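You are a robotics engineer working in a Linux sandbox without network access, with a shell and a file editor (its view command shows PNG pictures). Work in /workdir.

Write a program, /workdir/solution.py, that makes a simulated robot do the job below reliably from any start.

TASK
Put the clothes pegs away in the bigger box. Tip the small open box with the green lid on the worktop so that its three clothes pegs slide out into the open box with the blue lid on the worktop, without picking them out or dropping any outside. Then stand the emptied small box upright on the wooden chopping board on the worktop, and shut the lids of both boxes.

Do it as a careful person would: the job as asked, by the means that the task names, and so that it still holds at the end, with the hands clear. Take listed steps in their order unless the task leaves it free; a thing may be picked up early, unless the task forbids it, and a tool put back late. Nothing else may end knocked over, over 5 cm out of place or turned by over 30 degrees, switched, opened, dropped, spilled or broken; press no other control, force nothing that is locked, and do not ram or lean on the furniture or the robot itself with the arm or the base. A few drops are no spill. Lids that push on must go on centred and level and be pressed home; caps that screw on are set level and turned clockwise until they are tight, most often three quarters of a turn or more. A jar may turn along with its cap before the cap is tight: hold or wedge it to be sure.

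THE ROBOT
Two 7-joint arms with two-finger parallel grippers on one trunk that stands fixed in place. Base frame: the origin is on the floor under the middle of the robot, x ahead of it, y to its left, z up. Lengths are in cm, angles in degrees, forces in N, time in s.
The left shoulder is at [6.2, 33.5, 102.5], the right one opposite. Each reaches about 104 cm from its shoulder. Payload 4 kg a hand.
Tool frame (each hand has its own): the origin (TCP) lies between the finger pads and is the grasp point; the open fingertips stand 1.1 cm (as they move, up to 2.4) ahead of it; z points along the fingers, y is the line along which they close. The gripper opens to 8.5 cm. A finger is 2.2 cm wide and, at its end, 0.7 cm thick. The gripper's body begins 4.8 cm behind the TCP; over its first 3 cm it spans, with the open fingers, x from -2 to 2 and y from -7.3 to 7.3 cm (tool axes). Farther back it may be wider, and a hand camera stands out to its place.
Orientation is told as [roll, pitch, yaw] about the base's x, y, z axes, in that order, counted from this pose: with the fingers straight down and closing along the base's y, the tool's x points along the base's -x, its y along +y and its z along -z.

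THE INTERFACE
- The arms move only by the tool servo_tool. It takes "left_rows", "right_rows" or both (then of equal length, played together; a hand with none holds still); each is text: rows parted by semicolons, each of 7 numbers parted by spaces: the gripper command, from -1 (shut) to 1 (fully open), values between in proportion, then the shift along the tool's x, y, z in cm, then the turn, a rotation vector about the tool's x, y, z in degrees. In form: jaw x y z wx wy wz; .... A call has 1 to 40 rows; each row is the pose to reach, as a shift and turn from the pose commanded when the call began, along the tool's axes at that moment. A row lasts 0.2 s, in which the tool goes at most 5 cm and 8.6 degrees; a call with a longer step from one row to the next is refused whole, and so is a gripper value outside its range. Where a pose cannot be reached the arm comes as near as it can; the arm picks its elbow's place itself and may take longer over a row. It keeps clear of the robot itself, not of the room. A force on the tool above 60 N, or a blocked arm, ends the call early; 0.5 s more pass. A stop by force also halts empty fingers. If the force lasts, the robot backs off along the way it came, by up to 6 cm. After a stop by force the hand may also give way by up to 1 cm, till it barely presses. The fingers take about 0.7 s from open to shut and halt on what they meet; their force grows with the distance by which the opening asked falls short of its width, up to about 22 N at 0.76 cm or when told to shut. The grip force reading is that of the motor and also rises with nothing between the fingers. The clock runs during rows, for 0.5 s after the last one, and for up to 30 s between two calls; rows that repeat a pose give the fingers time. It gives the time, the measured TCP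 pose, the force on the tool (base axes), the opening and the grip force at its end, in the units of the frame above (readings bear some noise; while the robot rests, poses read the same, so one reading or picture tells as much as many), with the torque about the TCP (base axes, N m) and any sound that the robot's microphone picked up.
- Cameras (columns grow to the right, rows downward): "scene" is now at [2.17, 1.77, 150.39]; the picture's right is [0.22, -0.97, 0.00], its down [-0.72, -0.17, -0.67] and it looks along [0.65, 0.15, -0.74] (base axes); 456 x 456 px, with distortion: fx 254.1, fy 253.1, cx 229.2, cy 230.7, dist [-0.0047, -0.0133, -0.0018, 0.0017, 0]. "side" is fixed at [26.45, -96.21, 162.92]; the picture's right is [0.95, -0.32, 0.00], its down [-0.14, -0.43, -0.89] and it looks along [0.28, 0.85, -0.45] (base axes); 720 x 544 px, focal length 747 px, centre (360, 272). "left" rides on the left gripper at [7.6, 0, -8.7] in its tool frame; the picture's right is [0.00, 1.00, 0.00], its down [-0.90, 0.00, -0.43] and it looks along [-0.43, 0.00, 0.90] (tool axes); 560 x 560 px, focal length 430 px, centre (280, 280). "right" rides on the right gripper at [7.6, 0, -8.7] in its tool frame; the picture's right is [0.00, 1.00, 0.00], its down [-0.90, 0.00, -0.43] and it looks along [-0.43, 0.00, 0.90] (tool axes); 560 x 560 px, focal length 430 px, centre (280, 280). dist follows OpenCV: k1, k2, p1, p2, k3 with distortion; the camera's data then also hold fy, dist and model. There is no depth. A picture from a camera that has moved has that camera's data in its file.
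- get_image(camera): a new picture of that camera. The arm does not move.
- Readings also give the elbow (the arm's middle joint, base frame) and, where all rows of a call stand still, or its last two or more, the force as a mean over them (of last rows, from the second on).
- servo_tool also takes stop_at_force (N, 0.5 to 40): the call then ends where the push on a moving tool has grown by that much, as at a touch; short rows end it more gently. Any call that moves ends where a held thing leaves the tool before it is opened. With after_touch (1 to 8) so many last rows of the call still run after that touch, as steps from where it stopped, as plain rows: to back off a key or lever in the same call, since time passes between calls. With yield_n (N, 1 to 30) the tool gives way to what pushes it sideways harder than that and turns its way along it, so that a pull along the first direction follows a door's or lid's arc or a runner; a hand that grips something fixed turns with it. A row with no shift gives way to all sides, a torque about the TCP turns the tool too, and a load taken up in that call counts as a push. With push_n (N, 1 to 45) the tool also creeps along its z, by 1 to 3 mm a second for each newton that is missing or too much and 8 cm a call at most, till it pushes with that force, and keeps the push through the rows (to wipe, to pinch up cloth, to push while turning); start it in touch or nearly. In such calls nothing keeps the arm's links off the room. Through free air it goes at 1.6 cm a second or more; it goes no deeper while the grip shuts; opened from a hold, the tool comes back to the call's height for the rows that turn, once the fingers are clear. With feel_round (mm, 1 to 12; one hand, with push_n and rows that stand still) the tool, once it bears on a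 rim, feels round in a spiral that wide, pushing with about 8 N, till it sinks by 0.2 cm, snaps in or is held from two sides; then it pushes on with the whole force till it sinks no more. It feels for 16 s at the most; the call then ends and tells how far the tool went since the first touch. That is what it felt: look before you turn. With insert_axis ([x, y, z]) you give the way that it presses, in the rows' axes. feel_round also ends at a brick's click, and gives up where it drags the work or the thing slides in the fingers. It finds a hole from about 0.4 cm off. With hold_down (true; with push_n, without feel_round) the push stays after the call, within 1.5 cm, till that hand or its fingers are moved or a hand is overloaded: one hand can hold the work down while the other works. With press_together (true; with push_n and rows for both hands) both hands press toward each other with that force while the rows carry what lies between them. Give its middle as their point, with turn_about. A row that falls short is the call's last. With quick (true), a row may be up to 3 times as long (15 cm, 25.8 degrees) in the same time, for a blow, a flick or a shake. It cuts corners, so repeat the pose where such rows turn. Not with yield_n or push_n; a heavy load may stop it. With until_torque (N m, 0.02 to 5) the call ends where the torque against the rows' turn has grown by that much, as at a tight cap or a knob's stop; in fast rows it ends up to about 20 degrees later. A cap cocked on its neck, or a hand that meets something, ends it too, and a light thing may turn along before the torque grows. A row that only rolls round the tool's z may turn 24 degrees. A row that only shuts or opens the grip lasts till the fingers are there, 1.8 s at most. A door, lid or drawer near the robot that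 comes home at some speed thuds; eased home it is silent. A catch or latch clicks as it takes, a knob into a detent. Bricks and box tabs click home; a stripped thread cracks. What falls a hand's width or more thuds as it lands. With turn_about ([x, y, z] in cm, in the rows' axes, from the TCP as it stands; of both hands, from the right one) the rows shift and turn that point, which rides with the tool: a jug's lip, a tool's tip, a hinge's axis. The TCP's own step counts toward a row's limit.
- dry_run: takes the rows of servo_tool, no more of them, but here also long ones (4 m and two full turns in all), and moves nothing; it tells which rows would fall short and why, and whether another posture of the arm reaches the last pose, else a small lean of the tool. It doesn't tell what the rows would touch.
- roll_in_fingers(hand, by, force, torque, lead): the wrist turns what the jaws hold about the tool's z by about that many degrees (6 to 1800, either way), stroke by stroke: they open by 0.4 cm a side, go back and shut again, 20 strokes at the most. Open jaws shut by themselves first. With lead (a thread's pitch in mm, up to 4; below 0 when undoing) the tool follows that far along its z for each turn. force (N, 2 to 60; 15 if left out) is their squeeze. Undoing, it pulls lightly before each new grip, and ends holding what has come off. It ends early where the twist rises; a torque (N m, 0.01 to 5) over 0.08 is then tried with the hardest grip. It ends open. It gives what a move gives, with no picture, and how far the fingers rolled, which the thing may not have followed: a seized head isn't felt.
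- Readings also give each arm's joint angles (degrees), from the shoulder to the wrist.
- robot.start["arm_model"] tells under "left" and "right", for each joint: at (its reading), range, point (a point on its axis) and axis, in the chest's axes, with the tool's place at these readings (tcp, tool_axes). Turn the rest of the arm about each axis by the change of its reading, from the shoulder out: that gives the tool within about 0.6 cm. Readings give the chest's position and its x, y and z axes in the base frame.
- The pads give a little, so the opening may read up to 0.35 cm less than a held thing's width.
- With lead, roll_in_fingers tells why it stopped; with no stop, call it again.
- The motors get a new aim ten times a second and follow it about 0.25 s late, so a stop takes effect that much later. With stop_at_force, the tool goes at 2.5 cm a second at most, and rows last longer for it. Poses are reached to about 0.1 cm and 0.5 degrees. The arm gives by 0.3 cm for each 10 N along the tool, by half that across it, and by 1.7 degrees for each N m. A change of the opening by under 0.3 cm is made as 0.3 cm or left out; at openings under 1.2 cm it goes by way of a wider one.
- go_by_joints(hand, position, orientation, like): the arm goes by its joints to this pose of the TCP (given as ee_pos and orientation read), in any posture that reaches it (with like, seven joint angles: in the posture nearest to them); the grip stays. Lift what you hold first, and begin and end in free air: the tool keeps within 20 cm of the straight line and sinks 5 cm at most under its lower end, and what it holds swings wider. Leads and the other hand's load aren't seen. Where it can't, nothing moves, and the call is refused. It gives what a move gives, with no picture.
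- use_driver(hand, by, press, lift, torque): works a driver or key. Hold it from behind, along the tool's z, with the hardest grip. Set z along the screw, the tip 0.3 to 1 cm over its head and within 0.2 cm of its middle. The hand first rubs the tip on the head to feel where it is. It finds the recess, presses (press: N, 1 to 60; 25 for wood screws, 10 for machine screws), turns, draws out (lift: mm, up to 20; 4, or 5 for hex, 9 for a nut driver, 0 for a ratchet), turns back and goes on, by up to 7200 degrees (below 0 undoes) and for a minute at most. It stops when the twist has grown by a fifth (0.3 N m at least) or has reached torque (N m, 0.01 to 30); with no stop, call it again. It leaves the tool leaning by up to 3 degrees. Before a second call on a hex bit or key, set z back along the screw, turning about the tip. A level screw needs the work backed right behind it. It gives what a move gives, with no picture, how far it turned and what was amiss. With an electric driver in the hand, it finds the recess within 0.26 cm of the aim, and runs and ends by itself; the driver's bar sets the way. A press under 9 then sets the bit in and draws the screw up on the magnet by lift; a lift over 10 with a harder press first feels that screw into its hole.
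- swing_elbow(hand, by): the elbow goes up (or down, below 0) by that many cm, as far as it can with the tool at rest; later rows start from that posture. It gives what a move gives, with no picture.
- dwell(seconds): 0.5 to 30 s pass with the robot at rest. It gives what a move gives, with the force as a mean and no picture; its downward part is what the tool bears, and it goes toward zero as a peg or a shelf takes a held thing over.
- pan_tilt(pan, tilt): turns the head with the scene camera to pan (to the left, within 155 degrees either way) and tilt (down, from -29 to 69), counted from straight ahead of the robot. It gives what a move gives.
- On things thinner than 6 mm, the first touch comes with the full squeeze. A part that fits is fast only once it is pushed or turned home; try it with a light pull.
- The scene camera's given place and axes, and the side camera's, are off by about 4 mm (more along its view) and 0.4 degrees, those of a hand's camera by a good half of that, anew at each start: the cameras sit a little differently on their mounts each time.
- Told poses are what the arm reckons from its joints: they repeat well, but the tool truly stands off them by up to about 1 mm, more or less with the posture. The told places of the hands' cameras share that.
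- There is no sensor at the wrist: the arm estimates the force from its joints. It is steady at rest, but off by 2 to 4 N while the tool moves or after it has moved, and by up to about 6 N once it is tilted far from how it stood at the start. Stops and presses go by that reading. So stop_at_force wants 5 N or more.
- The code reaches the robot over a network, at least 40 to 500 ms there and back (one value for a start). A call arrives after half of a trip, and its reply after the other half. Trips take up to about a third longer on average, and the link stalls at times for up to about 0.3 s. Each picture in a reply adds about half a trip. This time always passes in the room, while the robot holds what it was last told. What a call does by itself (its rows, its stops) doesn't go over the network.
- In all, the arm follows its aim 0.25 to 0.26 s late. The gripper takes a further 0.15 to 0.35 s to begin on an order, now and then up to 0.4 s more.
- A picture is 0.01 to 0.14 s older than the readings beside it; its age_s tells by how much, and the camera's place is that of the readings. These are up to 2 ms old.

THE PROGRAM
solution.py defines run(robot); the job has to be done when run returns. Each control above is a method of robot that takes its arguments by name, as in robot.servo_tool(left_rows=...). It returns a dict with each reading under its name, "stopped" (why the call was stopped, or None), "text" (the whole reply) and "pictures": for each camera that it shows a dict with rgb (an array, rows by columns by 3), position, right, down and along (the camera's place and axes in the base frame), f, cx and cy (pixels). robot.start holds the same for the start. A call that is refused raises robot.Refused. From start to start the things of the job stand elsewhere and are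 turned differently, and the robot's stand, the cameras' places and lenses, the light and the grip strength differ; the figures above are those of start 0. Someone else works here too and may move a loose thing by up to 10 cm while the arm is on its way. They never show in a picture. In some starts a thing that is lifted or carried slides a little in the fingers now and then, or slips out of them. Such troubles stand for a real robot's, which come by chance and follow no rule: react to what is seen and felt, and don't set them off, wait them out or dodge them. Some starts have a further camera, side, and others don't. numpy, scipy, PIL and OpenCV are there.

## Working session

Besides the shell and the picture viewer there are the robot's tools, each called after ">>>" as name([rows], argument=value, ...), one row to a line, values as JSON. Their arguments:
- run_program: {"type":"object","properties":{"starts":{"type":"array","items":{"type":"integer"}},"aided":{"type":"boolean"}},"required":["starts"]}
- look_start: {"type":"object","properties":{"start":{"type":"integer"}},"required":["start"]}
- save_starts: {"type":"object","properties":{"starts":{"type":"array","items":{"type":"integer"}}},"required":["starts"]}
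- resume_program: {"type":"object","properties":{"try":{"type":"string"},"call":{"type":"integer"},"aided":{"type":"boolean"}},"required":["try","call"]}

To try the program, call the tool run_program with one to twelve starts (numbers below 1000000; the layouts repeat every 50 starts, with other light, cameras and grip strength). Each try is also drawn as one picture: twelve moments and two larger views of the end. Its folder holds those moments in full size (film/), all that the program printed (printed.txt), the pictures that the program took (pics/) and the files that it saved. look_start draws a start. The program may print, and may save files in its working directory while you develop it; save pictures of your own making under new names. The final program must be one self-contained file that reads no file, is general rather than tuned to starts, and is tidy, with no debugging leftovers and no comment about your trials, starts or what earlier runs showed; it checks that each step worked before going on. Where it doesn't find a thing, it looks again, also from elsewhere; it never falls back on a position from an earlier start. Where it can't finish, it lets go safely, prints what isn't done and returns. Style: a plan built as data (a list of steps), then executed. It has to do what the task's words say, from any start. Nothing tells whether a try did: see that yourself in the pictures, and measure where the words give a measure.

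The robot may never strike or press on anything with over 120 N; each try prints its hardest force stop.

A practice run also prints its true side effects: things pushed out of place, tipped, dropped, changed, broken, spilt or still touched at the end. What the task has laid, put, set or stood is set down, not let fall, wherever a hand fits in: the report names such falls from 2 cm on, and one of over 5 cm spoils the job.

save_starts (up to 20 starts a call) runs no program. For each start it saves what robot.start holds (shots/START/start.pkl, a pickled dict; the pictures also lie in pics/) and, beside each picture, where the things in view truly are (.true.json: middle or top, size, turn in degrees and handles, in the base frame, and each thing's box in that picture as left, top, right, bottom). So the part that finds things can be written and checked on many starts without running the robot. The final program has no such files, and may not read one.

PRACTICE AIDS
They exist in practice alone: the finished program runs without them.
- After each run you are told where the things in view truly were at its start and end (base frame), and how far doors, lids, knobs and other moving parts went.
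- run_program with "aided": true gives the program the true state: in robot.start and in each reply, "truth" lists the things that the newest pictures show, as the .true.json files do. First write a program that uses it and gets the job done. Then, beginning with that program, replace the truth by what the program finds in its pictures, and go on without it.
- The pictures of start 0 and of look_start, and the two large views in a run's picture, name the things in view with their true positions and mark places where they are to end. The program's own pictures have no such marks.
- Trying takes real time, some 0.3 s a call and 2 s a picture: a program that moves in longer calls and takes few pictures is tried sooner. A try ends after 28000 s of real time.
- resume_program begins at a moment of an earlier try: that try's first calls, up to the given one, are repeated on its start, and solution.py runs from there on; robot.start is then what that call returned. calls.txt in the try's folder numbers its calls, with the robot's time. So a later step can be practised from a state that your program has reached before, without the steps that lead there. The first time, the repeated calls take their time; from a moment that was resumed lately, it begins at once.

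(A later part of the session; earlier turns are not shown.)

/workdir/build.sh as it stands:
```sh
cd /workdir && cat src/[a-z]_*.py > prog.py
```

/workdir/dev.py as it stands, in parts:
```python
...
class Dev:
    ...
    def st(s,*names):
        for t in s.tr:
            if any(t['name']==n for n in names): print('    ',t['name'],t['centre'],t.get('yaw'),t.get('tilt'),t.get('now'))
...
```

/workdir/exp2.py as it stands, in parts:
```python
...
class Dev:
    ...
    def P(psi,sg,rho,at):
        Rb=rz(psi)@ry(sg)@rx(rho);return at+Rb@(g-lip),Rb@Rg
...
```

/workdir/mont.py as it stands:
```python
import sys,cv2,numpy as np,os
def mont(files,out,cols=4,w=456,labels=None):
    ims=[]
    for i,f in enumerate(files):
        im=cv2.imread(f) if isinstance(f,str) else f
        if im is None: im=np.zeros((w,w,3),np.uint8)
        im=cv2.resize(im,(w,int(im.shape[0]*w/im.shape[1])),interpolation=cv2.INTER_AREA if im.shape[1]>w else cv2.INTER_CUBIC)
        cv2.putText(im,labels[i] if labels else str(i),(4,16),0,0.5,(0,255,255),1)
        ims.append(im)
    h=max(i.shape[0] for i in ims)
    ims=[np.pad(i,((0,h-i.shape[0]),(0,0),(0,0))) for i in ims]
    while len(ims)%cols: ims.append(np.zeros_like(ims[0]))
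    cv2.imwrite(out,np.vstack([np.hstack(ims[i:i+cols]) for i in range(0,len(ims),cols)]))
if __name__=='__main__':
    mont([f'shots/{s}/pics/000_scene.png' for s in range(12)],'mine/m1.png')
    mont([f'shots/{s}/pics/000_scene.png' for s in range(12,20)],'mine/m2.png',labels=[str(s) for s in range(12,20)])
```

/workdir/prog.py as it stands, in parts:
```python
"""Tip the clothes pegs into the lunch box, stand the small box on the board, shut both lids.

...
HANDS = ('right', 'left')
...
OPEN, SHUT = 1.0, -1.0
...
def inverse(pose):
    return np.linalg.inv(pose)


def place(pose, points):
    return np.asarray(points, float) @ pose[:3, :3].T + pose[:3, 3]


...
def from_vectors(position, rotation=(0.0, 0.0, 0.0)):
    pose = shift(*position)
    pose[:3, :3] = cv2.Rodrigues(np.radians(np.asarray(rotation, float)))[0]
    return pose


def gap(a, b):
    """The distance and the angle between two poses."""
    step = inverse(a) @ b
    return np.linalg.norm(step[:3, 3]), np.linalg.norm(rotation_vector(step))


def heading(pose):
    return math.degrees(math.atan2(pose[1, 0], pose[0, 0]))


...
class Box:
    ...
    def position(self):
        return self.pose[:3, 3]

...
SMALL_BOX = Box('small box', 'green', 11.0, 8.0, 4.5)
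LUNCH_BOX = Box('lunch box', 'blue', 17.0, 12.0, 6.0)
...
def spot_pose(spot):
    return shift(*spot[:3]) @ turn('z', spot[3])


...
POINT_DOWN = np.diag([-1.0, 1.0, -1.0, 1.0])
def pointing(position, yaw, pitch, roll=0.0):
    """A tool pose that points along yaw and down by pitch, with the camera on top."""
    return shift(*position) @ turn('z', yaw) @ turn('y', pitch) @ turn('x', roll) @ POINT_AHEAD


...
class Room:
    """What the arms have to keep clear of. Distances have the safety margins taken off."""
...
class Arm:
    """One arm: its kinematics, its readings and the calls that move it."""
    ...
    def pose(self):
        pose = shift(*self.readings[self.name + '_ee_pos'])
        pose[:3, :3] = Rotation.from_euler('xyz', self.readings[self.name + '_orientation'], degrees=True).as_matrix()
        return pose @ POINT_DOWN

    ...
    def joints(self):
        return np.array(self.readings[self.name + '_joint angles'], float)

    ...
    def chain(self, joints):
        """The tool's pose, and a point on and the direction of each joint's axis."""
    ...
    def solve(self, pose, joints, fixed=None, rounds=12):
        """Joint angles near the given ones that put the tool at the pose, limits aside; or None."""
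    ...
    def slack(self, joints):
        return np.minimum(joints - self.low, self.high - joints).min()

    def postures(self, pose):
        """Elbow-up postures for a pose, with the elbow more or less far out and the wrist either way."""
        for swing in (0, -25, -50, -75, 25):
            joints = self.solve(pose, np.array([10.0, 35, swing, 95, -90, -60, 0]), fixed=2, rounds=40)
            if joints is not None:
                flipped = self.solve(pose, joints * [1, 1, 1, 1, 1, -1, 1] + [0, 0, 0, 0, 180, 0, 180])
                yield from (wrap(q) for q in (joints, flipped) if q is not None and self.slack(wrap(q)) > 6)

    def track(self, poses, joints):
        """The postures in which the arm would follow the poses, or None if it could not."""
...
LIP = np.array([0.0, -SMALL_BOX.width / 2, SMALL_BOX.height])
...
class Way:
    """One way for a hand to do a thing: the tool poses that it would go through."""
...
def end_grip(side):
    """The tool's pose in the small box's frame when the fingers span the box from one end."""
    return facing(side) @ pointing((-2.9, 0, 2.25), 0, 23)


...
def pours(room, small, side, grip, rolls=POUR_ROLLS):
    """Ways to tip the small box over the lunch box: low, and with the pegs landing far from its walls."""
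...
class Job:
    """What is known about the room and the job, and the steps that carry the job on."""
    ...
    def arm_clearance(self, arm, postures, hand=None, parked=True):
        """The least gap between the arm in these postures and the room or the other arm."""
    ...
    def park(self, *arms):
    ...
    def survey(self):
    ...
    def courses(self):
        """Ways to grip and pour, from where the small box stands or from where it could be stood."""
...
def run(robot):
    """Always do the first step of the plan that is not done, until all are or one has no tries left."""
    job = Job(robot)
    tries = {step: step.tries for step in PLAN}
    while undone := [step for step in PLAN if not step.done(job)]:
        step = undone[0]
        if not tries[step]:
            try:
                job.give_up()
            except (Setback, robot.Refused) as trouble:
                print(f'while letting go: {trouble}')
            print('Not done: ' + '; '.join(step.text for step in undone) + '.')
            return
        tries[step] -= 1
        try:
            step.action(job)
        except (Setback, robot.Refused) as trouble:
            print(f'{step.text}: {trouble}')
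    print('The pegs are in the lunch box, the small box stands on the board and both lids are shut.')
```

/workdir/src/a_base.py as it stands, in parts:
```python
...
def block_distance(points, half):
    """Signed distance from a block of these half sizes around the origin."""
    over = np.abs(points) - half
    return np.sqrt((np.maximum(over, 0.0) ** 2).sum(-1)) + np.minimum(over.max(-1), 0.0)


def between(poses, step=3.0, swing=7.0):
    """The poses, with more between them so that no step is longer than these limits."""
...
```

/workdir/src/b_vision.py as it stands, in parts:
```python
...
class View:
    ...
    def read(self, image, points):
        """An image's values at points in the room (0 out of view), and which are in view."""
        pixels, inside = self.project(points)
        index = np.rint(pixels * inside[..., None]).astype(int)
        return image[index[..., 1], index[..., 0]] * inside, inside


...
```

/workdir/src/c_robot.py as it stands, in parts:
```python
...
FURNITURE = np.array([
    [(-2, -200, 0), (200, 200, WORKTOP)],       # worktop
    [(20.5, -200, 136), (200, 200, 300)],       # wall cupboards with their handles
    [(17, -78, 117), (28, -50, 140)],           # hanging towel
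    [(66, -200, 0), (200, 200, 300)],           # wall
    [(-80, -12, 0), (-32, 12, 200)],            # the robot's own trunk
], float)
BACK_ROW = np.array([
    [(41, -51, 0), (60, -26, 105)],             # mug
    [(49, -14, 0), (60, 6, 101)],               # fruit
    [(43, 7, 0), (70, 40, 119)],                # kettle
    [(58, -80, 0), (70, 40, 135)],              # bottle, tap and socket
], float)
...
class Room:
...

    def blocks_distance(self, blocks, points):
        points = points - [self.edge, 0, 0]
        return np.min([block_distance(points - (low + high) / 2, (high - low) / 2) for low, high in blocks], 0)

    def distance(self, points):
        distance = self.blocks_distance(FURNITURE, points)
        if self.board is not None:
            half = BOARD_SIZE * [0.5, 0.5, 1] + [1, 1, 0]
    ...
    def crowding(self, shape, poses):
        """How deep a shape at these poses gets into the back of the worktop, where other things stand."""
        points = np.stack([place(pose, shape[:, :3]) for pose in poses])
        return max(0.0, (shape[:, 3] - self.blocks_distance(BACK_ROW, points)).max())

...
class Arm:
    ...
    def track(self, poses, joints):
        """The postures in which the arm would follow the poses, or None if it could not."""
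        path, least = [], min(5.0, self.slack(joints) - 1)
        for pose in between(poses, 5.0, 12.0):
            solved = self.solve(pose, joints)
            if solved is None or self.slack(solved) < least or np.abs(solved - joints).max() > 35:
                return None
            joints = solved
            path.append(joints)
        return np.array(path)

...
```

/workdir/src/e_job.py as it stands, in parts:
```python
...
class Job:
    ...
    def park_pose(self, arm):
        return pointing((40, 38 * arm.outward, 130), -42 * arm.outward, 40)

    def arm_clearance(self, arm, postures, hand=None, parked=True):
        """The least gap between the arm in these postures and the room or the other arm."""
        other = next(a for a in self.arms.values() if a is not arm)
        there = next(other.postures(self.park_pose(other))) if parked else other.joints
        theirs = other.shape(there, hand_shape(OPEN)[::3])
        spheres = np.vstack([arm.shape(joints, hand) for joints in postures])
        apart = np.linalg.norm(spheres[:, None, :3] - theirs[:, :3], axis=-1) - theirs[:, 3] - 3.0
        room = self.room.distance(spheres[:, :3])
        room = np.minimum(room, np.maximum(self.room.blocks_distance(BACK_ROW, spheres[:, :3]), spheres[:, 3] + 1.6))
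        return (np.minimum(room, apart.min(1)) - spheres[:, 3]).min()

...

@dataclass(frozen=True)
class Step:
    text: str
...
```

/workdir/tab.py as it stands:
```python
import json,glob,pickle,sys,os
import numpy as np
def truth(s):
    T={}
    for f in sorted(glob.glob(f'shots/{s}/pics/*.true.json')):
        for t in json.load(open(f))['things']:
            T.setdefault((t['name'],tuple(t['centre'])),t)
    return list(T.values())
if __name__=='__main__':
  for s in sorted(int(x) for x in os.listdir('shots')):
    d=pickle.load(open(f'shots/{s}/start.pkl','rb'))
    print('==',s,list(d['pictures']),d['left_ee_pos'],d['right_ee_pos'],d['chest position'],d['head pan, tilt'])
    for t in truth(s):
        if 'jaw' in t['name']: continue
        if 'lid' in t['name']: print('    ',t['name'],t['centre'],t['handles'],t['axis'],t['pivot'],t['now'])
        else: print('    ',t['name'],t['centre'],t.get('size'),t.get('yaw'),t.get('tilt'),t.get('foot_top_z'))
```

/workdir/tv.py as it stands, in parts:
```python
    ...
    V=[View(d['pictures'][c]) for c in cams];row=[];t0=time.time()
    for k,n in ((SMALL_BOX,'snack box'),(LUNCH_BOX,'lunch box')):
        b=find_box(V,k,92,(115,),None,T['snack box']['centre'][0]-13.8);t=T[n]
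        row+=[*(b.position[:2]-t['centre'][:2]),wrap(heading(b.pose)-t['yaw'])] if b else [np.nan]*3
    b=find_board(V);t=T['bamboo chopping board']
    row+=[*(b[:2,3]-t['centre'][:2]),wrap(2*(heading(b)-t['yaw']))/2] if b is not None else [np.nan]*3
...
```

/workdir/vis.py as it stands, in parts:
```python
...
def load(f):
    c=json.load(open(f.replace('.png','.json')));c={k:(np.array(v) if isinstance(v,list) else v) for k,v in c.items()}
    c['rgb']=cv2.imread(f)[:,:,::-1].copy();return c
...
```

```bash
cd /workdir && cat > mock.py <<'E'
import sys,pickle,time,prog
from prog import *
from tab import truth
np.set_printoptions(precision=1,suppress=True,linewidth=190)
class Ref(Exception):pass
class Mock:
    Refused=Ref
    def __init__(s,d):
        s.start=dict(d);s.st=dict(d);s.k={h:Arm(None,s.st,h) for h in HANDS};s.n=0;s.hops=0
    def put(s,h,q,pose):
        s.st[h+'_joint angles']=list(q);s.st[h+'_ee_pos']=list(pose[:3,3]);s.st[h+'_orientation']=list(Rotation.from_matrix((pose@POINT_DOWN)[:3,:3]).as_euler('xyz',degrees=True));s.st['stopped']=None;s.n+=1
        return dict(s.st)
    def go_by_joints(s,hand,position,orientation,like):
        s.hops+=1;return s.put(hand,like,s.k[hand].chain(np.array(like))[0])
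    def servo_tool(s,left_rows=None,right_rows=None,stop_at_force=None):
        h='left' if left_rows else 'right';a=s.k[h];p0=a.pose;q=a.joints;p=p0
        rows=[list(map(float,r.split())) for r in (left_rows or right_rows).split(';')]
        for r in rows:
            pp=p0@from_vectors(r[1:4],r[4:]);qq=a.solve(pp,q)
            if qq is None or a.slack(qq)<0: print('   mock: short',h,q);break
            q,p=qq,pp
        j=rows[-1][0];w=(j+1)*4.25
        if j==-1:
            if s.st[h+'_width']>8.4 and min(gap(s.job.room.small.pose@end_grip(sd),p)[0] for sd in (1,-1))<1: w=8.0
            elif 7<s.st[h+'_width']<8.4: w=8.0
            else: w=0.3
        s.st[h+'_width']=w
        o=s.put(h,q,p)
        if stop_at_force==9: o['stopped']='touch'
        return o
def play(d,S,L,B,E,verbose=True):
    log=[]
    class J(Job):
        def __init__(s,r): super().__init__(r);r.job=s
        def view(s,c): return None
        def locate(s,w,views=None,angles=None):
            if getattr(s.room,w) is None: setattr(s.room,w,{'small':replace(SMALL_BOX,pose=S),'lunch':replace(LUNCH_BOX,pose=L)}[w])
            return True
        def locate_board(s,v=None): s.room.board=B
        def feel_grip(s,v=None): return None
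        def go_to_start(s,ways,purpose,jaw=OPEN,ranked=None):
            t=time.time();h=s.robot.hops;arm,way=super().go_to_start(ways,purpose,jaw,ranked)
            z=way.poses[0][:3,2];log.append(f"{purpose.split()[0 if 'lid' not in purpose else -2]}:{arm.name[0]} c{way.cost:.1f} y{math.degrees(math.atan2(z[1],z[0])):.0f} p{-math.degrees(math.asin(max(-1,z[2]))):.0f} h{s.robot.hops-h}");return arm,way
        def carry(s,ways,purpose):
            way=super().carry(ways,purpose)
            if 'lunch' in purpose:
                lip=place(way.poses[5]@inverse(s.grip),LIP);sl=math.degrees(math.asin(abs((way.poses[5]@inverse(s.grip))[2,0])))
                log.append(f"POUR {way.detail} c{way.cost:.1f} z{lip[2]-92:.1f} s{sl:.0f}")
            elif 'board' in purpose: log.append(f"put {way.cost:.1f}")
            return way
    old=prog.Job;prog.Job=J;prog.peg_share=lambda *a:0;prog.find_edge=lambda v:E
    out=[];prog.print=lambda *a:out.append(a[0])
    r=Mock(d);t=time.time()
    try: run(r)
    finally: prog.Job=old
    ok=out[-1].startswith('The pegs')
    return ok,f"{time.time()-t:.0f}s n{r.n} "+' | '.join(log)+('' if ok and len(out)==1 else '\n     '+'\n     '.join(dict.fromkeys(out)))
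def layout(s):
    T={t['name']:t for t in truth(s)};P=lambda n:spot_pose([*T[n]['centre'][:2],92,T[n]['yaw']])
    return pickle.load(open(f'shots/{s}/start.pkl','rb')),P('snack box'),P('lunch box'),P('bamboo chopping board'),T['snack box']['centre'][0]-13.8
if __name__=='__main__':
    for s in map(int,sys.argv[1:]):
        ok,msg=play(*layout(s));print(s,msg,flush=True)
E
timeout 550 python mock.py 0 1 2 3
```

```text
0 7s n37 move:l c1.8 y0 p90 h4 | grip:r c4.2 y-0 p23 h5 | POUR (-1, -20) c4.2 z7.6 s20 | put 0.0
     shut the small box: the right arm has no clear way back
     while letting go: the right arm has no clear way back
     Not done: shut the small box; shut the lunch box; take the hands away and check.
1 13s n21 move:r c1.4 y180 p90 h3
     take the small box: no arm can grip the small box
     Not done: take the small box; tip the pegs into the lunch box; stand the small box on the board; shut the small box; shut the lunch box; take the hands away and check.
2 44s n7 
     take the small box: no arm can move the small box by its rim
     Not done: take the small box; tip the pegs into the lunch box; stand the small box on the board; shut the small box; shut the lunch box; take the hands away and check.
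3 6s n22 grip:r c15.3 y0 p23 h3 | POUR (1, 10) c15.3 z15.7 s30 | put 0.6
     shut the small box: no arm can reach the green lid
     while letting go: the right arm has no clear way back
     Not done: shut the small box; shut the lunch box; take the hands away and check.
```

```bash
cd /workdir && cat > dbg.py <<'E'
from mock import *
d,S,L,B,E=layout(int(sys.argv[1]))
r=Mock(d);job=Job(r);r.job=job;job.room=Room(E,B,replace(SMALL_BOX,pose=S),replace(LUNCH_BOX,pose=L));room=job.room
job.park(*job.arms.values())
for a in job.arms.values(): print(a.joints)
for side in (1,-1):
    t=time.time();P=pours(room,room.small,side,end_grip(side));print(time.time()-t,[(w.detail,round(w.cost,1)) for w in P[:6]])
for i,w in zip(range(4),job.courses()):
    print(w.cost,w.detail[0],w.detail[1] is None,[p[:3,3] for p in w.poses[:8]])
    for a in job.arms.values():
        for q in a.postures(w.poses[0]):
            k=next((k for k in range(2,len(w.poses)+1) if a.track(w.poses[:k],q) is None),None)
            tr=a.track(w.poses[:k-1] if k else w.poses,q)
            print('   ',a.name,q,k,len(w.poses),tr[-1],round(job.arm_clearance(a,tr),1))
    break
E
python dbg.py 3; python dbg.py 2
```

```text
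[-52.1  -6.    0.   85.9 -50.8  99.7  84.8]
[-21.7  -7.5  25.   86.4 -47.1  96.   81.5]
0.36072444915771484 [((1, 50), np.float64(4.8)), ((1, 60), np.float64(5.1)), ((1, 60), np.float64(5.4)), ((1, 50), np.float64(5.8)), ((1, 50), np.float64(5.8)), ((1, 60), np.float64(6.3))]
0.33140134811401367 [((-1, 50), np.float64(14.0)), ((-1, 50), np.float64(15.1)), ((-1, 50), np.float64(15.1)), ((-1, -80), np.float64(15.6)), ((-1, -90), np.float64(15.6)), ((-1, 40), np.float64(15.8))]
4.771390960832785 1 True [array([ 36.1,   0. , 102.2]), array([37.6,  0. , 95.5]), array([44.1,  0. , 94.2]), array([ 44.1,   0. , 115.2]), array([ 52.8,  -7.7, 115.2]), array([ 61.9, -15.1, 115.2]), array([ 61.9, -15.1, 111.2]), array([ 61.9, -15.1, 111.2])]
    right [  87.    23.2    0.   125.3 -100.1  -69.    34. ] 5 16 [  78.    10.3    5.1  111.4 -103.   -63.7   64.7] 0.7
    right [  87.    23.2    0.   125.3   79.9   69.  -146. ] 5 16 [  77.9   10.3    5.1  111.3   76.9   63.8 -115.2] 0.7
    right [ 67.9  25.8 -25.  124.6 -97.1 -79.8  32.2] 5 16 [  55.2   11.8  -21.8  110.7 -100.   -69.5   63.4] 1.2
    right [  67.9   25.8  -25.   124.6   82.9   79.8 -147.8] 5 16 [  55.2   11.8  -21.8  110.6   80.    69.5 -116.5] 1.2
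    right [ 50.8  33.2 -50.  124.1 -93.5 -94.3  30.7] 5 16 [ 32.1  17.1 -51.9 110.1 -95.  -79.2  61.9] 1.2
    right [  50.8   33.2  -50.   124.1   86.5   94.3 -149.3] 5 16 [  32.1   17.1  -51.9  109.9   85.    79.3 -117.9] 1.2
    right [ 106.3   24.2   25.   126.  -103.1  -58.7   36.3] 6 16 [ 87.8  -5.6  52.2 126.4 -49.  -15.4  47.9] -6.2
    right [ 106.3   24.2   25.   126.    76.9   58.7 -143.7] 6 16 [  87.7   -5.6   52.   126.3  130.6   15.4 -131.7] -6.3
    left [  87.    23.2    0.   125.3 -100.1  -69.    33.9] 6 16 [  73.4   38.7   10.1   66.4 -118.6  -83.3   77. ] 0.7
    left [  87.    23.2    0.   125.3   79.9   69.  -146.1] 6 16 [  73.3   38.7   10.1   66.3   61.4   83.3 -102.8] 0.7
    left [ 67.9  25.8 -25.  124.6 -97.1 -79.8  32.2] 6 16 [  60.6   39.8  -15.2   65.7 -104.7  -93.3   73. ] 1.2
    left [  67.9   25.8  -25.   124.6   82.9   79.8 -147.8] 6 16 [  60.6   39.8  -15.2   65.6   75.3   93.3 -106.8] 1.2
    left [ 50.8  33.2 -50.  124.1 -93.5 -94.3  30.7] 6 16 [  49.9   44.2  -39.4   65.1  -90.5 -104.3   71.4] 1.2
    left [  50.8   33.2  -50.   124.1   86.5   94.3 -149.3] 6 16 [  49.9   44.2  -39.4   65.    89.5  104.3 -108.4] 1.2
    left [ 106.3   24.2   25.   126.  -103.1  -58.7   36.3] 6 16 [  84.9   40.9   33.6   67.  -132.6  -74.9   83.2] -6.2
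    left [ 106.3   24.2   25.   126.    76.9   58.7 -143.7] 6 16 [ 84.8  40.9  33.6  66.9  47.3  74.9 -96.7] -6.2
[-21.7  -7.5  25.   86.5 -47.1  96.   81.5]
[-52.1  -6.    0.   85.9 -50.8  99.7  84.8]
0.30852818489074707 [((1, -70), np.float64(8.9)), ((1, -80), np.float64(9.6)), ((1, -80), np.float64(9.6)), ((1, -70), np.float64(10.0)), ((1, -80), np.float64(11.3)), ((1, 0), np.float64(12.0))]
0.3170945644378662 [((-1, 20), np.float64(6.4)), ((-1, 10), np.float64(6.5)), ((-1, 10), np.float64(6.6)), ((-1, 20), np.float64(6.6)), ((-1, 10), np.float64(6.7)), ((-1, 0), np.float64(6.8))]
8.883664979420882 1 True [array([ 36.1,  -5. , 102.2]), array([37.6, -5. , 95.5]), array([44.1, -5. , 94.2]), array([ 44.1,  -5. , 103.2]), array([ 57.2, -12.3, 103.2]), array([ 71.2, -20.3, 103.2]), array([ 71.2, -20.3, 101.1]), array([ 71.2, -20.3, 101.1])]
    right [ 86.5  18.9   0.  133.9 -97.9 -68.1  29.4] None 16 [  67.8   61.2   56.    86.6 -129.5  -54.1  -74.7] -2.7
    right [  86.5   18.9    0.   133.9   82.1   68.1 -150.6] 11 16 [  46.8   45.1   26.4   72.5   45.7   59.3 -164.6] 1.1
    right [ 66.5  21.2 -25.  133.2 -96.6 -77.4  28.1] None 16 [  49.7   50.8   19.5   85.8 -103.8  -76.1  -87. ] -2.7
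    right [  66.5   21.2  -25.   133.2   83.4   77.4 -151.9] 10 16 [  33.9   51.    -1.1   59.1   61.5   81.5 -143.1] 1.2
    right [ 48.4  27.9 -50.  132.7 -94.9 -90.4  26.6] None 16 [ 30.2  51.1 -14.6  84.8 -86.6 -96.2 -88.9] -2.7
    right [  48.4   27.9  -50.   132.7   85.1   90.4 -153.4] 10 16 [  23.7   53.7  -25.8   58.5   78.7   92.1 -147. ] 1.2
    right [106.5  19.6  25.  134.6 -99.1 -59.2  30.9] None 16 [  74.4   74.6   79.4   86.8 -160.4  -42.8  -52.7] -5.6
    right [ 106.5   19.6   25.   134.6   80.9   59.2 -149.1] 3 16 [ 102.4   33.    25.3  137.8   91.7   52.5 -168. ] -5.6
    left [  87.4   27.6    0.   116.4 -102.   -70.1   38.6] 15 16 [  9.1  61.7 -59.   83.7 164.7  30.7  -2.3] 0.4
    left [  87.4   27.6    0.   116.4   78.    70.1 -141.4] 6 16 [  45.6   28.5   -0.5  111.6  158.    28.5 -164.6] 0.4
    left [ 69.2  30.4 -25.  115.7 -97.2 -82.1  36.5] None 16 [ 60.6  54.7  42.   89.   23.2 -54.6  86.3] -2.7
    left [  69.2   30.4  -25.   115.7   82.8   82.1 -143.5] 6 16 [  30.7   30.5  -21.4  111.   147.2   33.2 -147.1] 1.2
    left [ 53.2  38.2 -50.  115.2 -91.4 -97.7  35.1] None 16 [ 42.   48.8   8.7  88.1  23.4 -46.2 111.6] -2.7
    left [  53.2   38.2  -50.   115.2   88.6   97.7 -144.9] 9 16 [   4.3   63.9  -54.    63.4  165.5  -17.5 -110.7] 1.2
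    left [ 105.8   28.8   25.   117.1 -107.3  -58.7   41.9] 6 16 [ 55.9  28.7  13.8 112.  -12.2 -26.5   1.4] -6.8
    left [ 105.8   28.8   25.   117.1   72.7   58.7 -138.1] 5 16 [  97.1   29.4   29.7  114.3   79.2   49.6 -134.8] -6.8
```

```bash
cd /workdir && cat > x1.py <<'E'

np.set_printoptions(precision=1,suppress=True,linewidth=190)
def run(robot):
    job=Job(robot)
    g=robot.go_by_joints
    class R:
        Refused=robot.Refused
        def __getattr__(s,n): return getattr(robot,n)
        def go_by_joints(s,**k):
            o=g(**k);print(k['hand'],np.array(k['like']),np.array(o[k['hand']+'_joint angles'])-k['like'],o['time']);return o
    for a in job.arms.values(): a.robot=R()
    job.survey()
    r=job.room;print(r.edge,[(b.position,heading(b.pose)) for b in (r.small,r.lunch)],r.board[:3,3],heading(r.board))
    if abs(r.lunch.position[0]-80.4)<2:
        a=job.arms['left']
        job.go_to_start([Way(0,[pointing((32,12,128),-140,50,r)],('left',)) for r in (0,)],'x')
        job.view('left')
        for pose in (pointing((30,16,135),-150,5),pointing((30,16,135),-130,15),pointing((30,16,130),-130,25)):
            try:
                job.go_to_start([Way(0,[pose],('left',))],'x');job.view('left');break
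            except Setback as e: print(e)
        print(robot.dry_run(right_rows='1 0 0 10 0 0 0;1 0 0 100 0 0 0')['text'])
E
cat prog.py x1.py > solution.py
```

```text
(no output)
```

>>> run_program(starts=[0,6,13,23])

```text
start 0: the program crashed; ended at 14 s after 9 calls; force stops 0; side effects: none; picture: runs/011_start0/film.png
truly, at the start (base frame, cm): snack box middle [57.0, 5.0, 94.2], turned 0.0 degrees; lunch box middle [80.4, -10.3, 95.0], turned 156.0 degrees; clothes peg middle [57.0, 7.0, 92.9], turned 0.0 degrees; clothes peg middle [57.0, 5.0, 92.9], turned 0.0 degrees; clothes peg middle [57.0, 3.0, 92.9], turned 0.0 degrees; bamboo chopping board middle [59.8, 32.5, 92.6], turned -171.0 degrees; snack box lid middle [57.0, 10.9, 100.4], turned to 115.0 degrees (shut 0.0, open 115.0); lunch box lid middle [76.8, -18.2, 103.7], turned to 115.0 degrees (shut 0.0, open 115.0); clothes peg jaw middle [57.0, 7.0, 93.8], turned to -0.0 degrees (shut 0.0, open 13.0); clothes peg jaw middle [57.0, 5.0, 93.8], turned to -0.0 degrees (shut 0.0, open 13.0); clothes peg jaw middle [57.0, 3.0, 93.8], turned to -0.0 degrees (shut 0.0, open 13.0); sticky note middle [68.9, 1.5, 150.5], turned -90.0 degrees
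truly, at the end (base frame, cm): snack box middle [57.0, 5.0, 94.2], turned 0.0 degrees; lunch box middle [80.4, -10.3, 95.0], turned 156.0 degrees; clothes peg middle [57.0, 7.0, 92.9], turned 0.0 degrees; clothes peg middle [57.0, 5.0, 92.9], turned 0.0 degrees; clothes peg middle [57.0, 3.0, 92.9], turned 0.0 degrees; bamboo chopping board middle [59.8, 32.5, 92.6], turned -171.0 degrees; snack box lid middle [57.0, 10.9, 100.4], turned to 115.0 degrees (shut 0.0, open 115.0); lunch box lid middle [76.8, -18.2, 103.7], turned to 115.0 degrees (shut 0.0, open 115.0); red checked tea towel middle [65.8, -58.2, 136.2], its own corners [[65.0, -53.6, 121.7], [64.4, -62.2, 120.7], [66.2, -63.0, 121.2], [65.8, -54.2, 120.5]], 6% lying open
truly, parts that move: snack box lid turns from 0 (shut) to 115 (open) degrees: 115 at the start, 115 to 115 on the way, 115 at the end; lunch box lid turns from 0 (shut) to 115 (open) degrees: 115 at the start, 115 to 115 on the way, 115 at the end; clothes peg jaw turns from 0 (shut) to 13 (open) degrees: -0 at the start, -0 to -0 on the way, -0 at the end; clothes peg jaw turns from 0 (shut) to 13 (open) degrees: -0 at the start, -0 to -0 on the way, -0 at the end; clothes peg jaw turns from 0 (shut) to 13 (open) degrees: -0 at the start, -0 to -0 on the way, -0 at the end
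right [  4.3   0.1  10.4  74.3 -23.3 103.1 113.6] [ 3.6  0.1  3.7 -0.1 -0.1  0.2  0.1] 2.5
right [-21.7  -7.6  25.   86.5 -47.1  96.   81.5] [ 2.7 -0.2  2.1 -0.1  0.5 -0.3 -0.4] 5.1
left [  0.2   3.6  -6.7  69.6 -15.9 106.8 124.5] [ 0.9 -0.1  1.2  0.1 -0.2 -0.1  0.4] 7.2
left [-26.   -1.2  -3.3  77.7 -33.3 103.2 104.7] [12.4 -0.4 11.8  0.4  0.3 -0.2 -0.5] 9.3
left [-52.1  -6.    0.   85.9 -50.8  99.7  84.8] [ 2.  -0.1  1.7  0.1  0.2 -0.4 -0.3] 11.9
43.5 [(array([56.8,  4.9, 92. ]), 0.001782315980971376), (array([ 80.2, -10.4,  92. ]), 155.73225953272797)] [59.4 32.4 92. ] 9.0
Traceback (most recent call last):
  File "solution.py", line 1316, in run
    job.go_to_start([Way(0,[pointing((32,12,128),-140,50,r)],('left',)) for r in (0,)],'x')
    ~~~~~~~~~~~~~~~^^^^^^^^^^^^^^^^^^^^^^^^^^^^^^^^^^^^^^^^^^^^^^^^^^^^^^^^^^^^^^^^^^^^^^^^
  File "solution.py", line 994, in go_to_start
    raise Setback(f'no arm can {purpose}')
<run_path>.Setback: no arm can x

start 6: the program ran to its end; ended at 13 s after 10 calls; force stops 0; side effects: none; picture: runs/011_start6/film.png
truly, at the start (base frame, cm): snack box middle [52.0, 0.0, 94.2], turned 0.0 degrees; lunch box middle [77.6, -18.8, 95.0], turned 149.0 degrees; clothes peg middle [52.0, 2.0, 92.9], turned 0.0 degrees; clothes peg middle [52.0, 0.0, 92.9], turned 0.0 degrees; clothes peg middle [52.0, -2.0, 92.9], turned 0.0 degrees; bamboo chopping board middle [54.3, 39.8, 92.6], turned -120.0 degrees; snack box lid middle [52.0, 5.9, 100.4], turned to 115.0 degrees (shut 0.0, open 115.0); lunch box lid middle [73.1, -26.2, 103.7], turned to 115.0 degrees (shut 0.0, open 115.0); clothes peg jaw middle [52.0, 2.0, 93.8], turned to -0.0 degrees (shut 0.0, open 13.0); clothes peg jaw middle [52.0,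 0.0, 93.8], turned to -0.0 degrees (shut 0.0, open 13.0); clothes peg jaw middle [52.0, -2.0, 93.8], turned to -0.0 degrees (shut 0.0, open 13.0)
truly, at the end (base frame, cm): snack box middle [52.0, 0.0, 94.2], turned 0.0 degrees; lunch box middle [77.6, -18.8, 95.0], turned 149.0 degrees; clothes peg middle [52.0, 2.0, 92.9], turned 0.0 degrees; clothes peg middle [52.0, 0.0, 92.9], turned 0.0 degrees; clothes peg middle [52.0, -2.0, 92.9], turned 0.0 degrees; bamboo chopping board middle [54.3, 39.8, 92.6], turned -120.0 degrees; snack box lid middle [52.0, 5.9, 100.4], turned to 115.0 degrees (shut 0.0, open 115.0); lunch box lid middle [73.1, -26.2, 103.7], turned to 115.0 degrees (shut 0.0, open 115.0)
truly, parts that move: snack box lid turns from 0 (shut) to 115 (open) degrees: 115 at the start, 115 to 115 on the way, 115 at the end; lunch box lid turns from 0 (shut) to 115 (open) degrees: 115 at the start, 115 to 115 on the way, 115 at the end; clothes peg jaw turns from 0 (shut) to 13 (open) degrees: -0 at the start, -0 to -0 on the way, -0 at the end; clothes peg jaw turns from 0 (shut) to 13 (open) degrees: -0 at the start, -0 to -0 on the way, -0 at the end; clothes peg jaw turns from 0 (shut) to 13 (open) degrees: -0 at the start, -0 to -0 on the way, -0 at the end
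right [  1.6   1.2  -2.1  72.2 -16.7 106.4 127.2] [11.6 -0.6 11.9  0.6 -0.1 -0.1  0.2] 2.1
right [-25.2  -2.4  -1.1  79.1 -33.8 103.  106. ] [ 3.1 -0.4  3.   0.3  0.2 -0.4 -0.2] 4.5
right [-52.1  -6.    0.   85.9 -50.8  99.7  84.8] [ 0.4  0.1  0.2 -0.4  0.1  0.1 -0.3] 6.5
left [  4.1   6.8  -5.5  65.6 -15.6 107.6 121.9] [ 1.2 -0.2  1.4  0.  -0.1 -0.  -0. ] 8.5
left [-24.    0.4  -2.7  75.7 -33.2 103.6 103.4] [12.7 -0.4 12.8  0.4  0.  -0.  -0.1] 10.5
left [-52.1  -6.    0.   85.9 -50.8  99.7  84.8] [ 3.4  0.   3.   0.   0.3 -0.3 -0.1] 13.1
38.25 [(array([52.1,  0. , 92. ]), -0.02428751223030789), (array([ 77.7, -18.7,  92. ]), 148.69961306854327)] [54.4 39.4 92. ] 58.2

start 13: the program ran to its end; ended at 12 s after 9 calls; force stops 0; side effects: none; picture: runs/011_start13/film.png
truly, at the start (base frame, cm): snack box middle [52.0, 0.0, 94.2], turned 0.0 degrees; lunch box middle [75.7, -16.8, 95.0], turned -121.0 degrees; clothes peg middle [52.0, 2.0, 92.9], turned 0.0 degrees; clothes peg middle [52.0, 0.0, 92.9], turned 0.0 degrees; clothes peg middle [52.0, -2.0, 92.9], turned 0.0 degrees; bamboo chopping board middle [57.5, 42.3, 92.6], turned -13.0 degrees; snack box lid middle [52.0, 5.9, 100.4], turned to 115.0 degrees (shut 0.0, open 115.0); lunch box lid middle [83.1, -21.3, 103.7], turned to 115.0 degrees (shut 0.0, open 115.0); clothes peg jaw middle [52.0, -2.0, 93.8], turned to -0.0 degrees (shut 0.0, open 13.0); clothes peg jaw middle [52.0, 2.0, 93.8], turned to -0.0 degrees (shut 0.0, open 13.0); clothes peg jaw middle [52.0, 0.0, 93.8], turned to -0.0 degrees (shut 0.0, open 13.0); sticky note middle [63.9, -3.5, 150.5], turned -90.0 degrees
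truly, at the end (base frame, cm): snack box middle [52.0, 0.0, 94.2], turned 0.0 degrees; lunch box middle [75.7, -16.8, 95.0], turned -121.0 degrees; clothes peg middle [52.0, 2.0, 92.9], turned 0.0 degrees; clothes peg middle [52.0, 0.0, 92.9], turned 0.0 degrees; clothes peg middle [52.0, -2.0, 92.9], turned 0.0 degrees; bamboo chopping board middle [57.5, 42.3, 92.6], turned -13.0 degrees; snack box lid middle [52.0, 5.9, 100.4], turned to 115.0 degrees (shut 0.0, open 115.0); lunch box lid middle [83.1, -21.3, 103.7], turned to 115.0 degrees (shut 0.0, open 115.0)
truly, parts that move: snack box lid turns from 0 (shut) to 115 (open) degrees: 115 at the start, 115 to 115 on the way, 115 at the end; lunch box lid turns from 0 (shut) to 115 (open) degrees: 115 at the start, 115 to 115 on the way, 115 at the end; clothes peg jaw turns from 0 (shut) to 13 (open) degrees: -0 at the start, -0 to -0 on the way, -0 at the end; clothes peg jaw turns from 0 (shut) to 13 (open) degrees: -0 at the start, -0 to -0 on the way, -0 at the end; clothes peg jaw turns from 0 (shut) to 13 (open) degrees: -0 at the start, -0 to -0 on the way, -0 at the end
right [  1.8   1.7  -2.5  71.7 -16.7 106.5 126.7] [11.3 -0.4 11.9  0.5 -0.3 -0.   0.3] 2.1
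right [-25.2  -2.2  -1.2  78.8 -33.7 103.1 105.8] [ 4.2 -0.1  3.7 -0.1  0.4 -0.  -0.3] 4.5
right [-52.2  -6.    0.   85.9 -50.8  99.7  84.8] [ 2.9 -0.2  2.3  0.1  0.4 -0.5 -0.4] 6.6
left [ -1.   -1.7   6.3  76.3 -23.  102.8 114.8] [ 0.3 -0.   0.4  0.1  0.1 -0.  -0. ] 9.1
left [-21.8  -7.5  25.   86.5 -47.1  96.   81.5] [ 2.2 -0.2  1.7  0.   0.3 -0.4 -0.6] 11.6
38.25 [(array([51.8,  0. , 92. ]), 0.08363781629835584), (array([ 75.6, -16.4,  92. ]), -121.34522478736092)] [57.  40.8 92. ] 168.0

start 23: the program ran to its end; ended at 15 s after 9 calls; force stops 0; side effects: none; picture: runs/011_start23/film.png
truly, at the start (base frame, cm): snack box middle [52.0, 0.0, 94.2], turned 0.0 degrees; lunch box middle [64.1, -18.5, 95.0], turned 27.0 degrees; clothes peg middle [52.0, 2.0, 92.9], turned 0.0 degrees; clothes peg middle [52.0, 0.0, 92.9], turned 0.0 degrees; clothes peg middle [52.0, -2.0, 92.9], turned 0.0 degrees; bamboo chopping board middle [52.9, 35.9, 92.6], turned 173.0 degrees; snack box lid middle [52.0, 5.9, 100.4], turned to 115.0 degrees (shut 0.0, open 115.0); lunch box lid middle [60.1, -10.7, 103.7], turned to 115.0 degrees (shut 0.0, open 115.0); clothes peg jaw middle [52.0, 2.0, 93.8], turned to -0.0 degrees (shut 0.0, open 13.0); clothes peg jaw middle [52.0, 0.0, 93.8], turned to -0.0 degrees (shut 0.0, open 13.0); clothes peg jaw middle [52.0, -2.0, 93.8], turned to -0.0 degrees (shut 0.0, open 13.0)
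truly, at the end (base frame, cm): snack box middle [52.0, 0.0, 94.2], turned 0.0 degrees; lunch box middle [64.1, -18.5, 95.0], turned 27.0 degrees; clothes peg middle [52.0, 2.0, 92.9], turned 0.0 degrees; clothes peg middle [52.0, 0.0, 92.9], turned 0.0 degrees; clothes peg middle [52.0, -2.0, 92.9], turned 0.0 degrees; bamboo chopping board middle [52.9, 35.9, 92.6], turned 173.0 degrees; snack box lid middle [52.0, 5.9, 100.4], turned to 115.0 degrees (shut 0.0, open 115.0); lunch box lid middle [60.1, -10.7, 103.7], turned to 115.0 degrees (shut 0.0, open 115.0)
truly, parts that move: snack box lid turns from 0 (shut) to 115 (open) degrees: 115 at the start, 115 to 115 on the way, 115 at the end; lunch box lid turns from 0 (shut) to 115 (open) degrees: 115 at the start, 115 to 115 on the way, 115 at the end; clothes peg jaw turns from 0 (shut) to 13 (open) degrees: -0 at the start, -0 to -0 on the way, -0 at the end; clothes peg jaw turns from 0 (shut) to 13 (open) degrees: -0 at the start, -0 to -0 on the way, -0 at the end; clothes peg jaw turns from 0 (shut) to 13 (open) degrees: -0 at the start, -0 to -0 on the way, -0 at the end
right [  1.1  -0.2  -1.3  73.8 -16.9 106.3 128.5] [12.4 -0.3 12.2  0.2  0.2  0.1 -0.3] 2.2
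right [-25.5  -3.1  -0.6  79.9 -33.9 103.  106.7] [ 1.3  0.1  1.1 -0.2  0.1  0.1 -0.4] 4.9
right [-52.2  -6.1  -0.   85.9 -50.8  99.7  84.8] [ 1.3 -0.   1.1 -0.   0.1 -0.1  0.1] 7.1
left [  4.5   1.5   9.   72.6 -22.9 103.4 112.2] [ 2.2 -0.1  2.2  0.   0.1 -0.1 -0.2] 9.7
left [-21.8  -7.5  25.   86.5 -47.1  96.   81.5] [ 1.7 -0.2  1.3  0.   0.3 -0.4 -0.2] 12.3
38.125 [(array([52.1,  0.2, 92. ]), 0.04988784327077365), (array([ 64.2, -18.4,  92. ]), 26.959556039079146)] [52.4 36.  92. ] -7.049999999999999
```

```bash
cd /workdir && wc -l prog.py src/*; ls runs/011_start13/pics; python - <<'E'
from mont import mont
import glob
f=[x for s in (13,6) for x in sorted(glob.glob(f'runs/011_start{s}/pics/*.png')) if '000_' not in x]
mont(f,'mine/m1.png',4,420,[x[-14:] for x in f])
E
```

```text
  1300 prog.py
   157 src/a_base.py
   243 src/b_vision.py
   228 src/c_robot.py
   197 src/d_plan.py
   475 src/e_job.py
  2600 total
000_left.json
000_left.png
000_right.json
000_right.png
000_scene.json
000_scene.png
000_side.json
000_side.png
007_scene.json
007_scene.png
008_right.json
008_right.png
009_left.json
009_left.png
010_side.json
010_side.png
```

View /workdir/mine/m1.png

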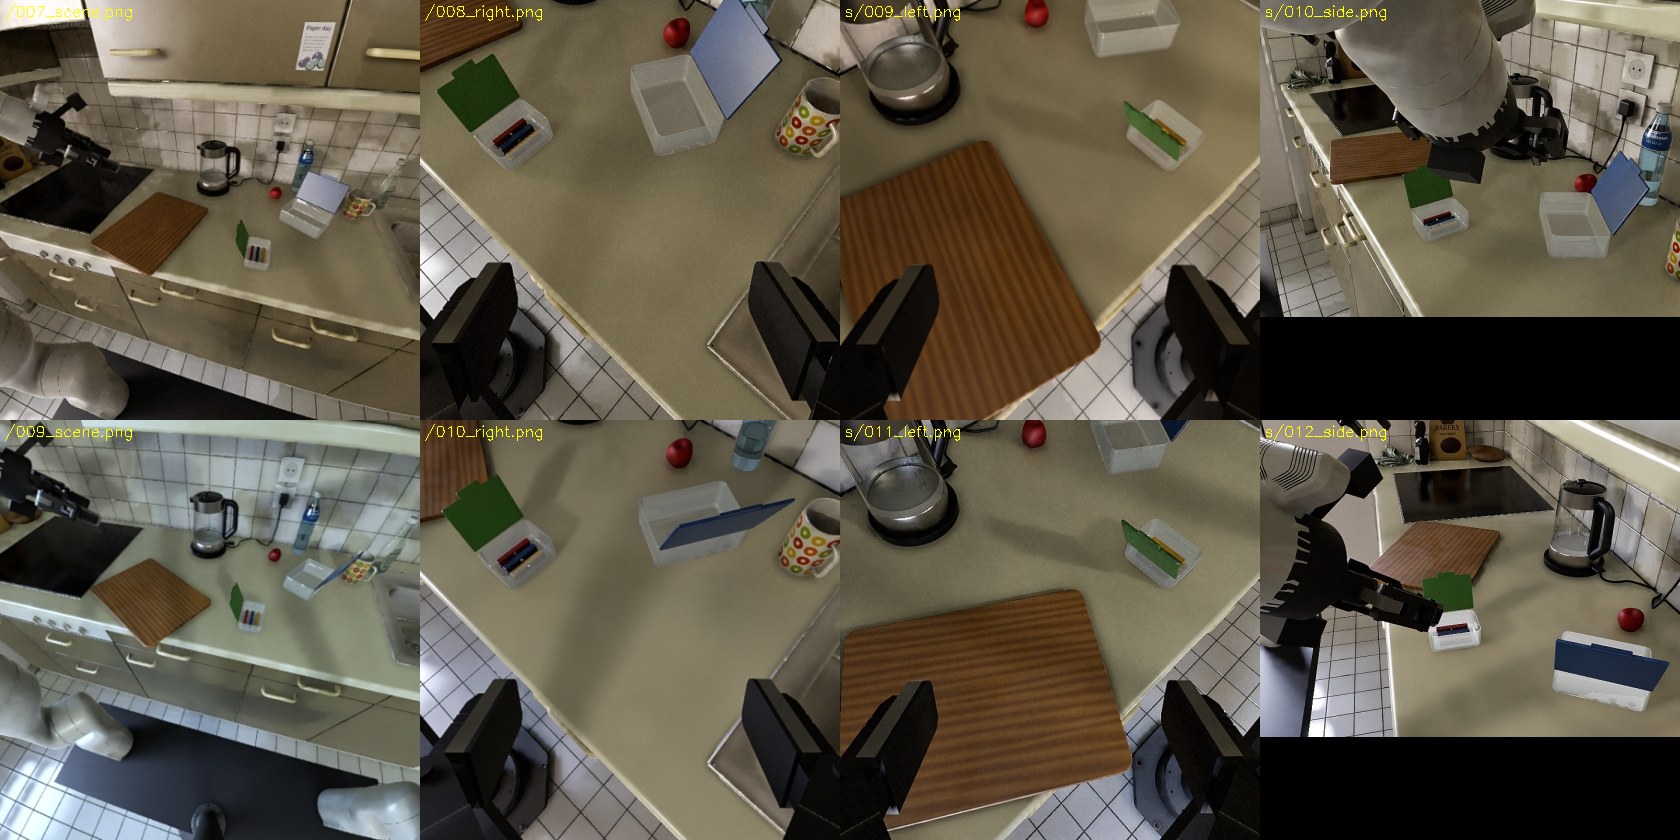

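```bash
cd /workdir && python - <<'E'
s=open('src/c_robot.py').read()
s=s.replace("    [(-80, -12, 0), (-32, 12, 200)],            # the robot's own trunk\n","")
s=s.replace("BACK_ROW = np.array([","MAST = np.array([[(-6, -4, 0), (4, 4, 143)], [(-7, -8, 143), (7, 8, 162)]], float)   # the robot's own\nBACK_ROW = np.array([")
s=s.replace('''    def blocks_distance(self, blocks, points):
        points = points - [self.edge, 0, 0]
        return np.min([block_distance(points - (low + high) / 2, (high - low) / 2) for low, high in blocks], 0)

    def distance(self, points):
        distance = self.blocks_distance(FURNITURE, points)
''','''    def back_distance(self, points):
        return blocks_distance(points - [self.edge, 0, 0], BACK_ROW)

    def distance(self, points):
        distance = np.minimum(blocks_distance(points - [self.edge, 0, 0], FURNITURE), blocks_distance(points, MAST))
''')
s=s.replace("self.blocks_distance(BACK_ROW, points)","self.back_distance(points)")
s=s.replace('''@dataclass
class Room:''','''def blocks_distance(points, blocks):
    return np.min([block_distance(points - (low + high) / 2, (high - low) / 2) for low, high in blocks], 0)


@dataclass
class Room:''')
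s=s.replace("between(poses, 5.0, 12.0):","between(poses, 4.0, 10.0):").replace(".max() > 35:",".max() > 50:")
open('src/c_robot.py','w').write(s)
s=open('src/e_job.py').read()
s=s.replace("self.room.blocks_distance(BACK_ROW, spheres[:, :3])","self.room.back_distance(spheres[:, :3])")
s=s.replace("pointing((40, 38 * arm.outward, 130), -42 * arm.outward, 40)","pointing((42, 38 * arm.outward, 133), -38 * arm.outward, 28)")
open('src/e_job.py','w').write(s)
E
sh build.sh; timeout 550 python mock.py 0 1 2 3 4 5
```

```text
0 7s n39 move:l c1.8 y0 p90 h4 | grip:r c4.2 y-0 p23 h6 | POUR (-1, -20) c4.2 z7.6 s20 | put 0.0
     shut the small box: the right arm has no clear way back
     while letting go: the right arm has no clear way back
     Not done: shut the small box; shut the lunch box; take the hands away and check.
1 15s n24 move:r c1.4 y180 p90 h4
     take the small box: no arm can grip the small box
     Not done: take the small box; tip the pegs into the lunch box; stand the small box on the board; shut the small box; shut the lunch box; take the hands away and check.
2 28s n7 
     take the small box: no arm can move the small box by its rim
     Not done: take the small box; tip the pegs into the lunch box; stand the small box on the board; shut the small box; shut the lunch box; take the hands away and check.
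3 29s n6 
     take the small box: no arm can move the small box by its rim
     Not done: take the small box; tip the pegs into the lunch box; stand the small box on the board; shut the small box; shut the lunch box; take the hands away and check.
4 26s n6 
     take the small box: no arm can grip the small box
     Not done: take the small box; tip the pegs into the lunch box; stand the small box on the board; shut the small box; shut the lunch box; take the hands away and check.
5 9s n34 move:r c0.4 y180 p90 h4 | grip:r c5.2 y-35 p23 h4
     tip the pegs into the lunch box: the right arm cannot reach over the lunch box
     while letting go: the right arm has no clear way back
     Not done: tip the pegs into the lunch box; stand the small box on the board; shut the small box; shut the lunch box; take the hands away and check.
```

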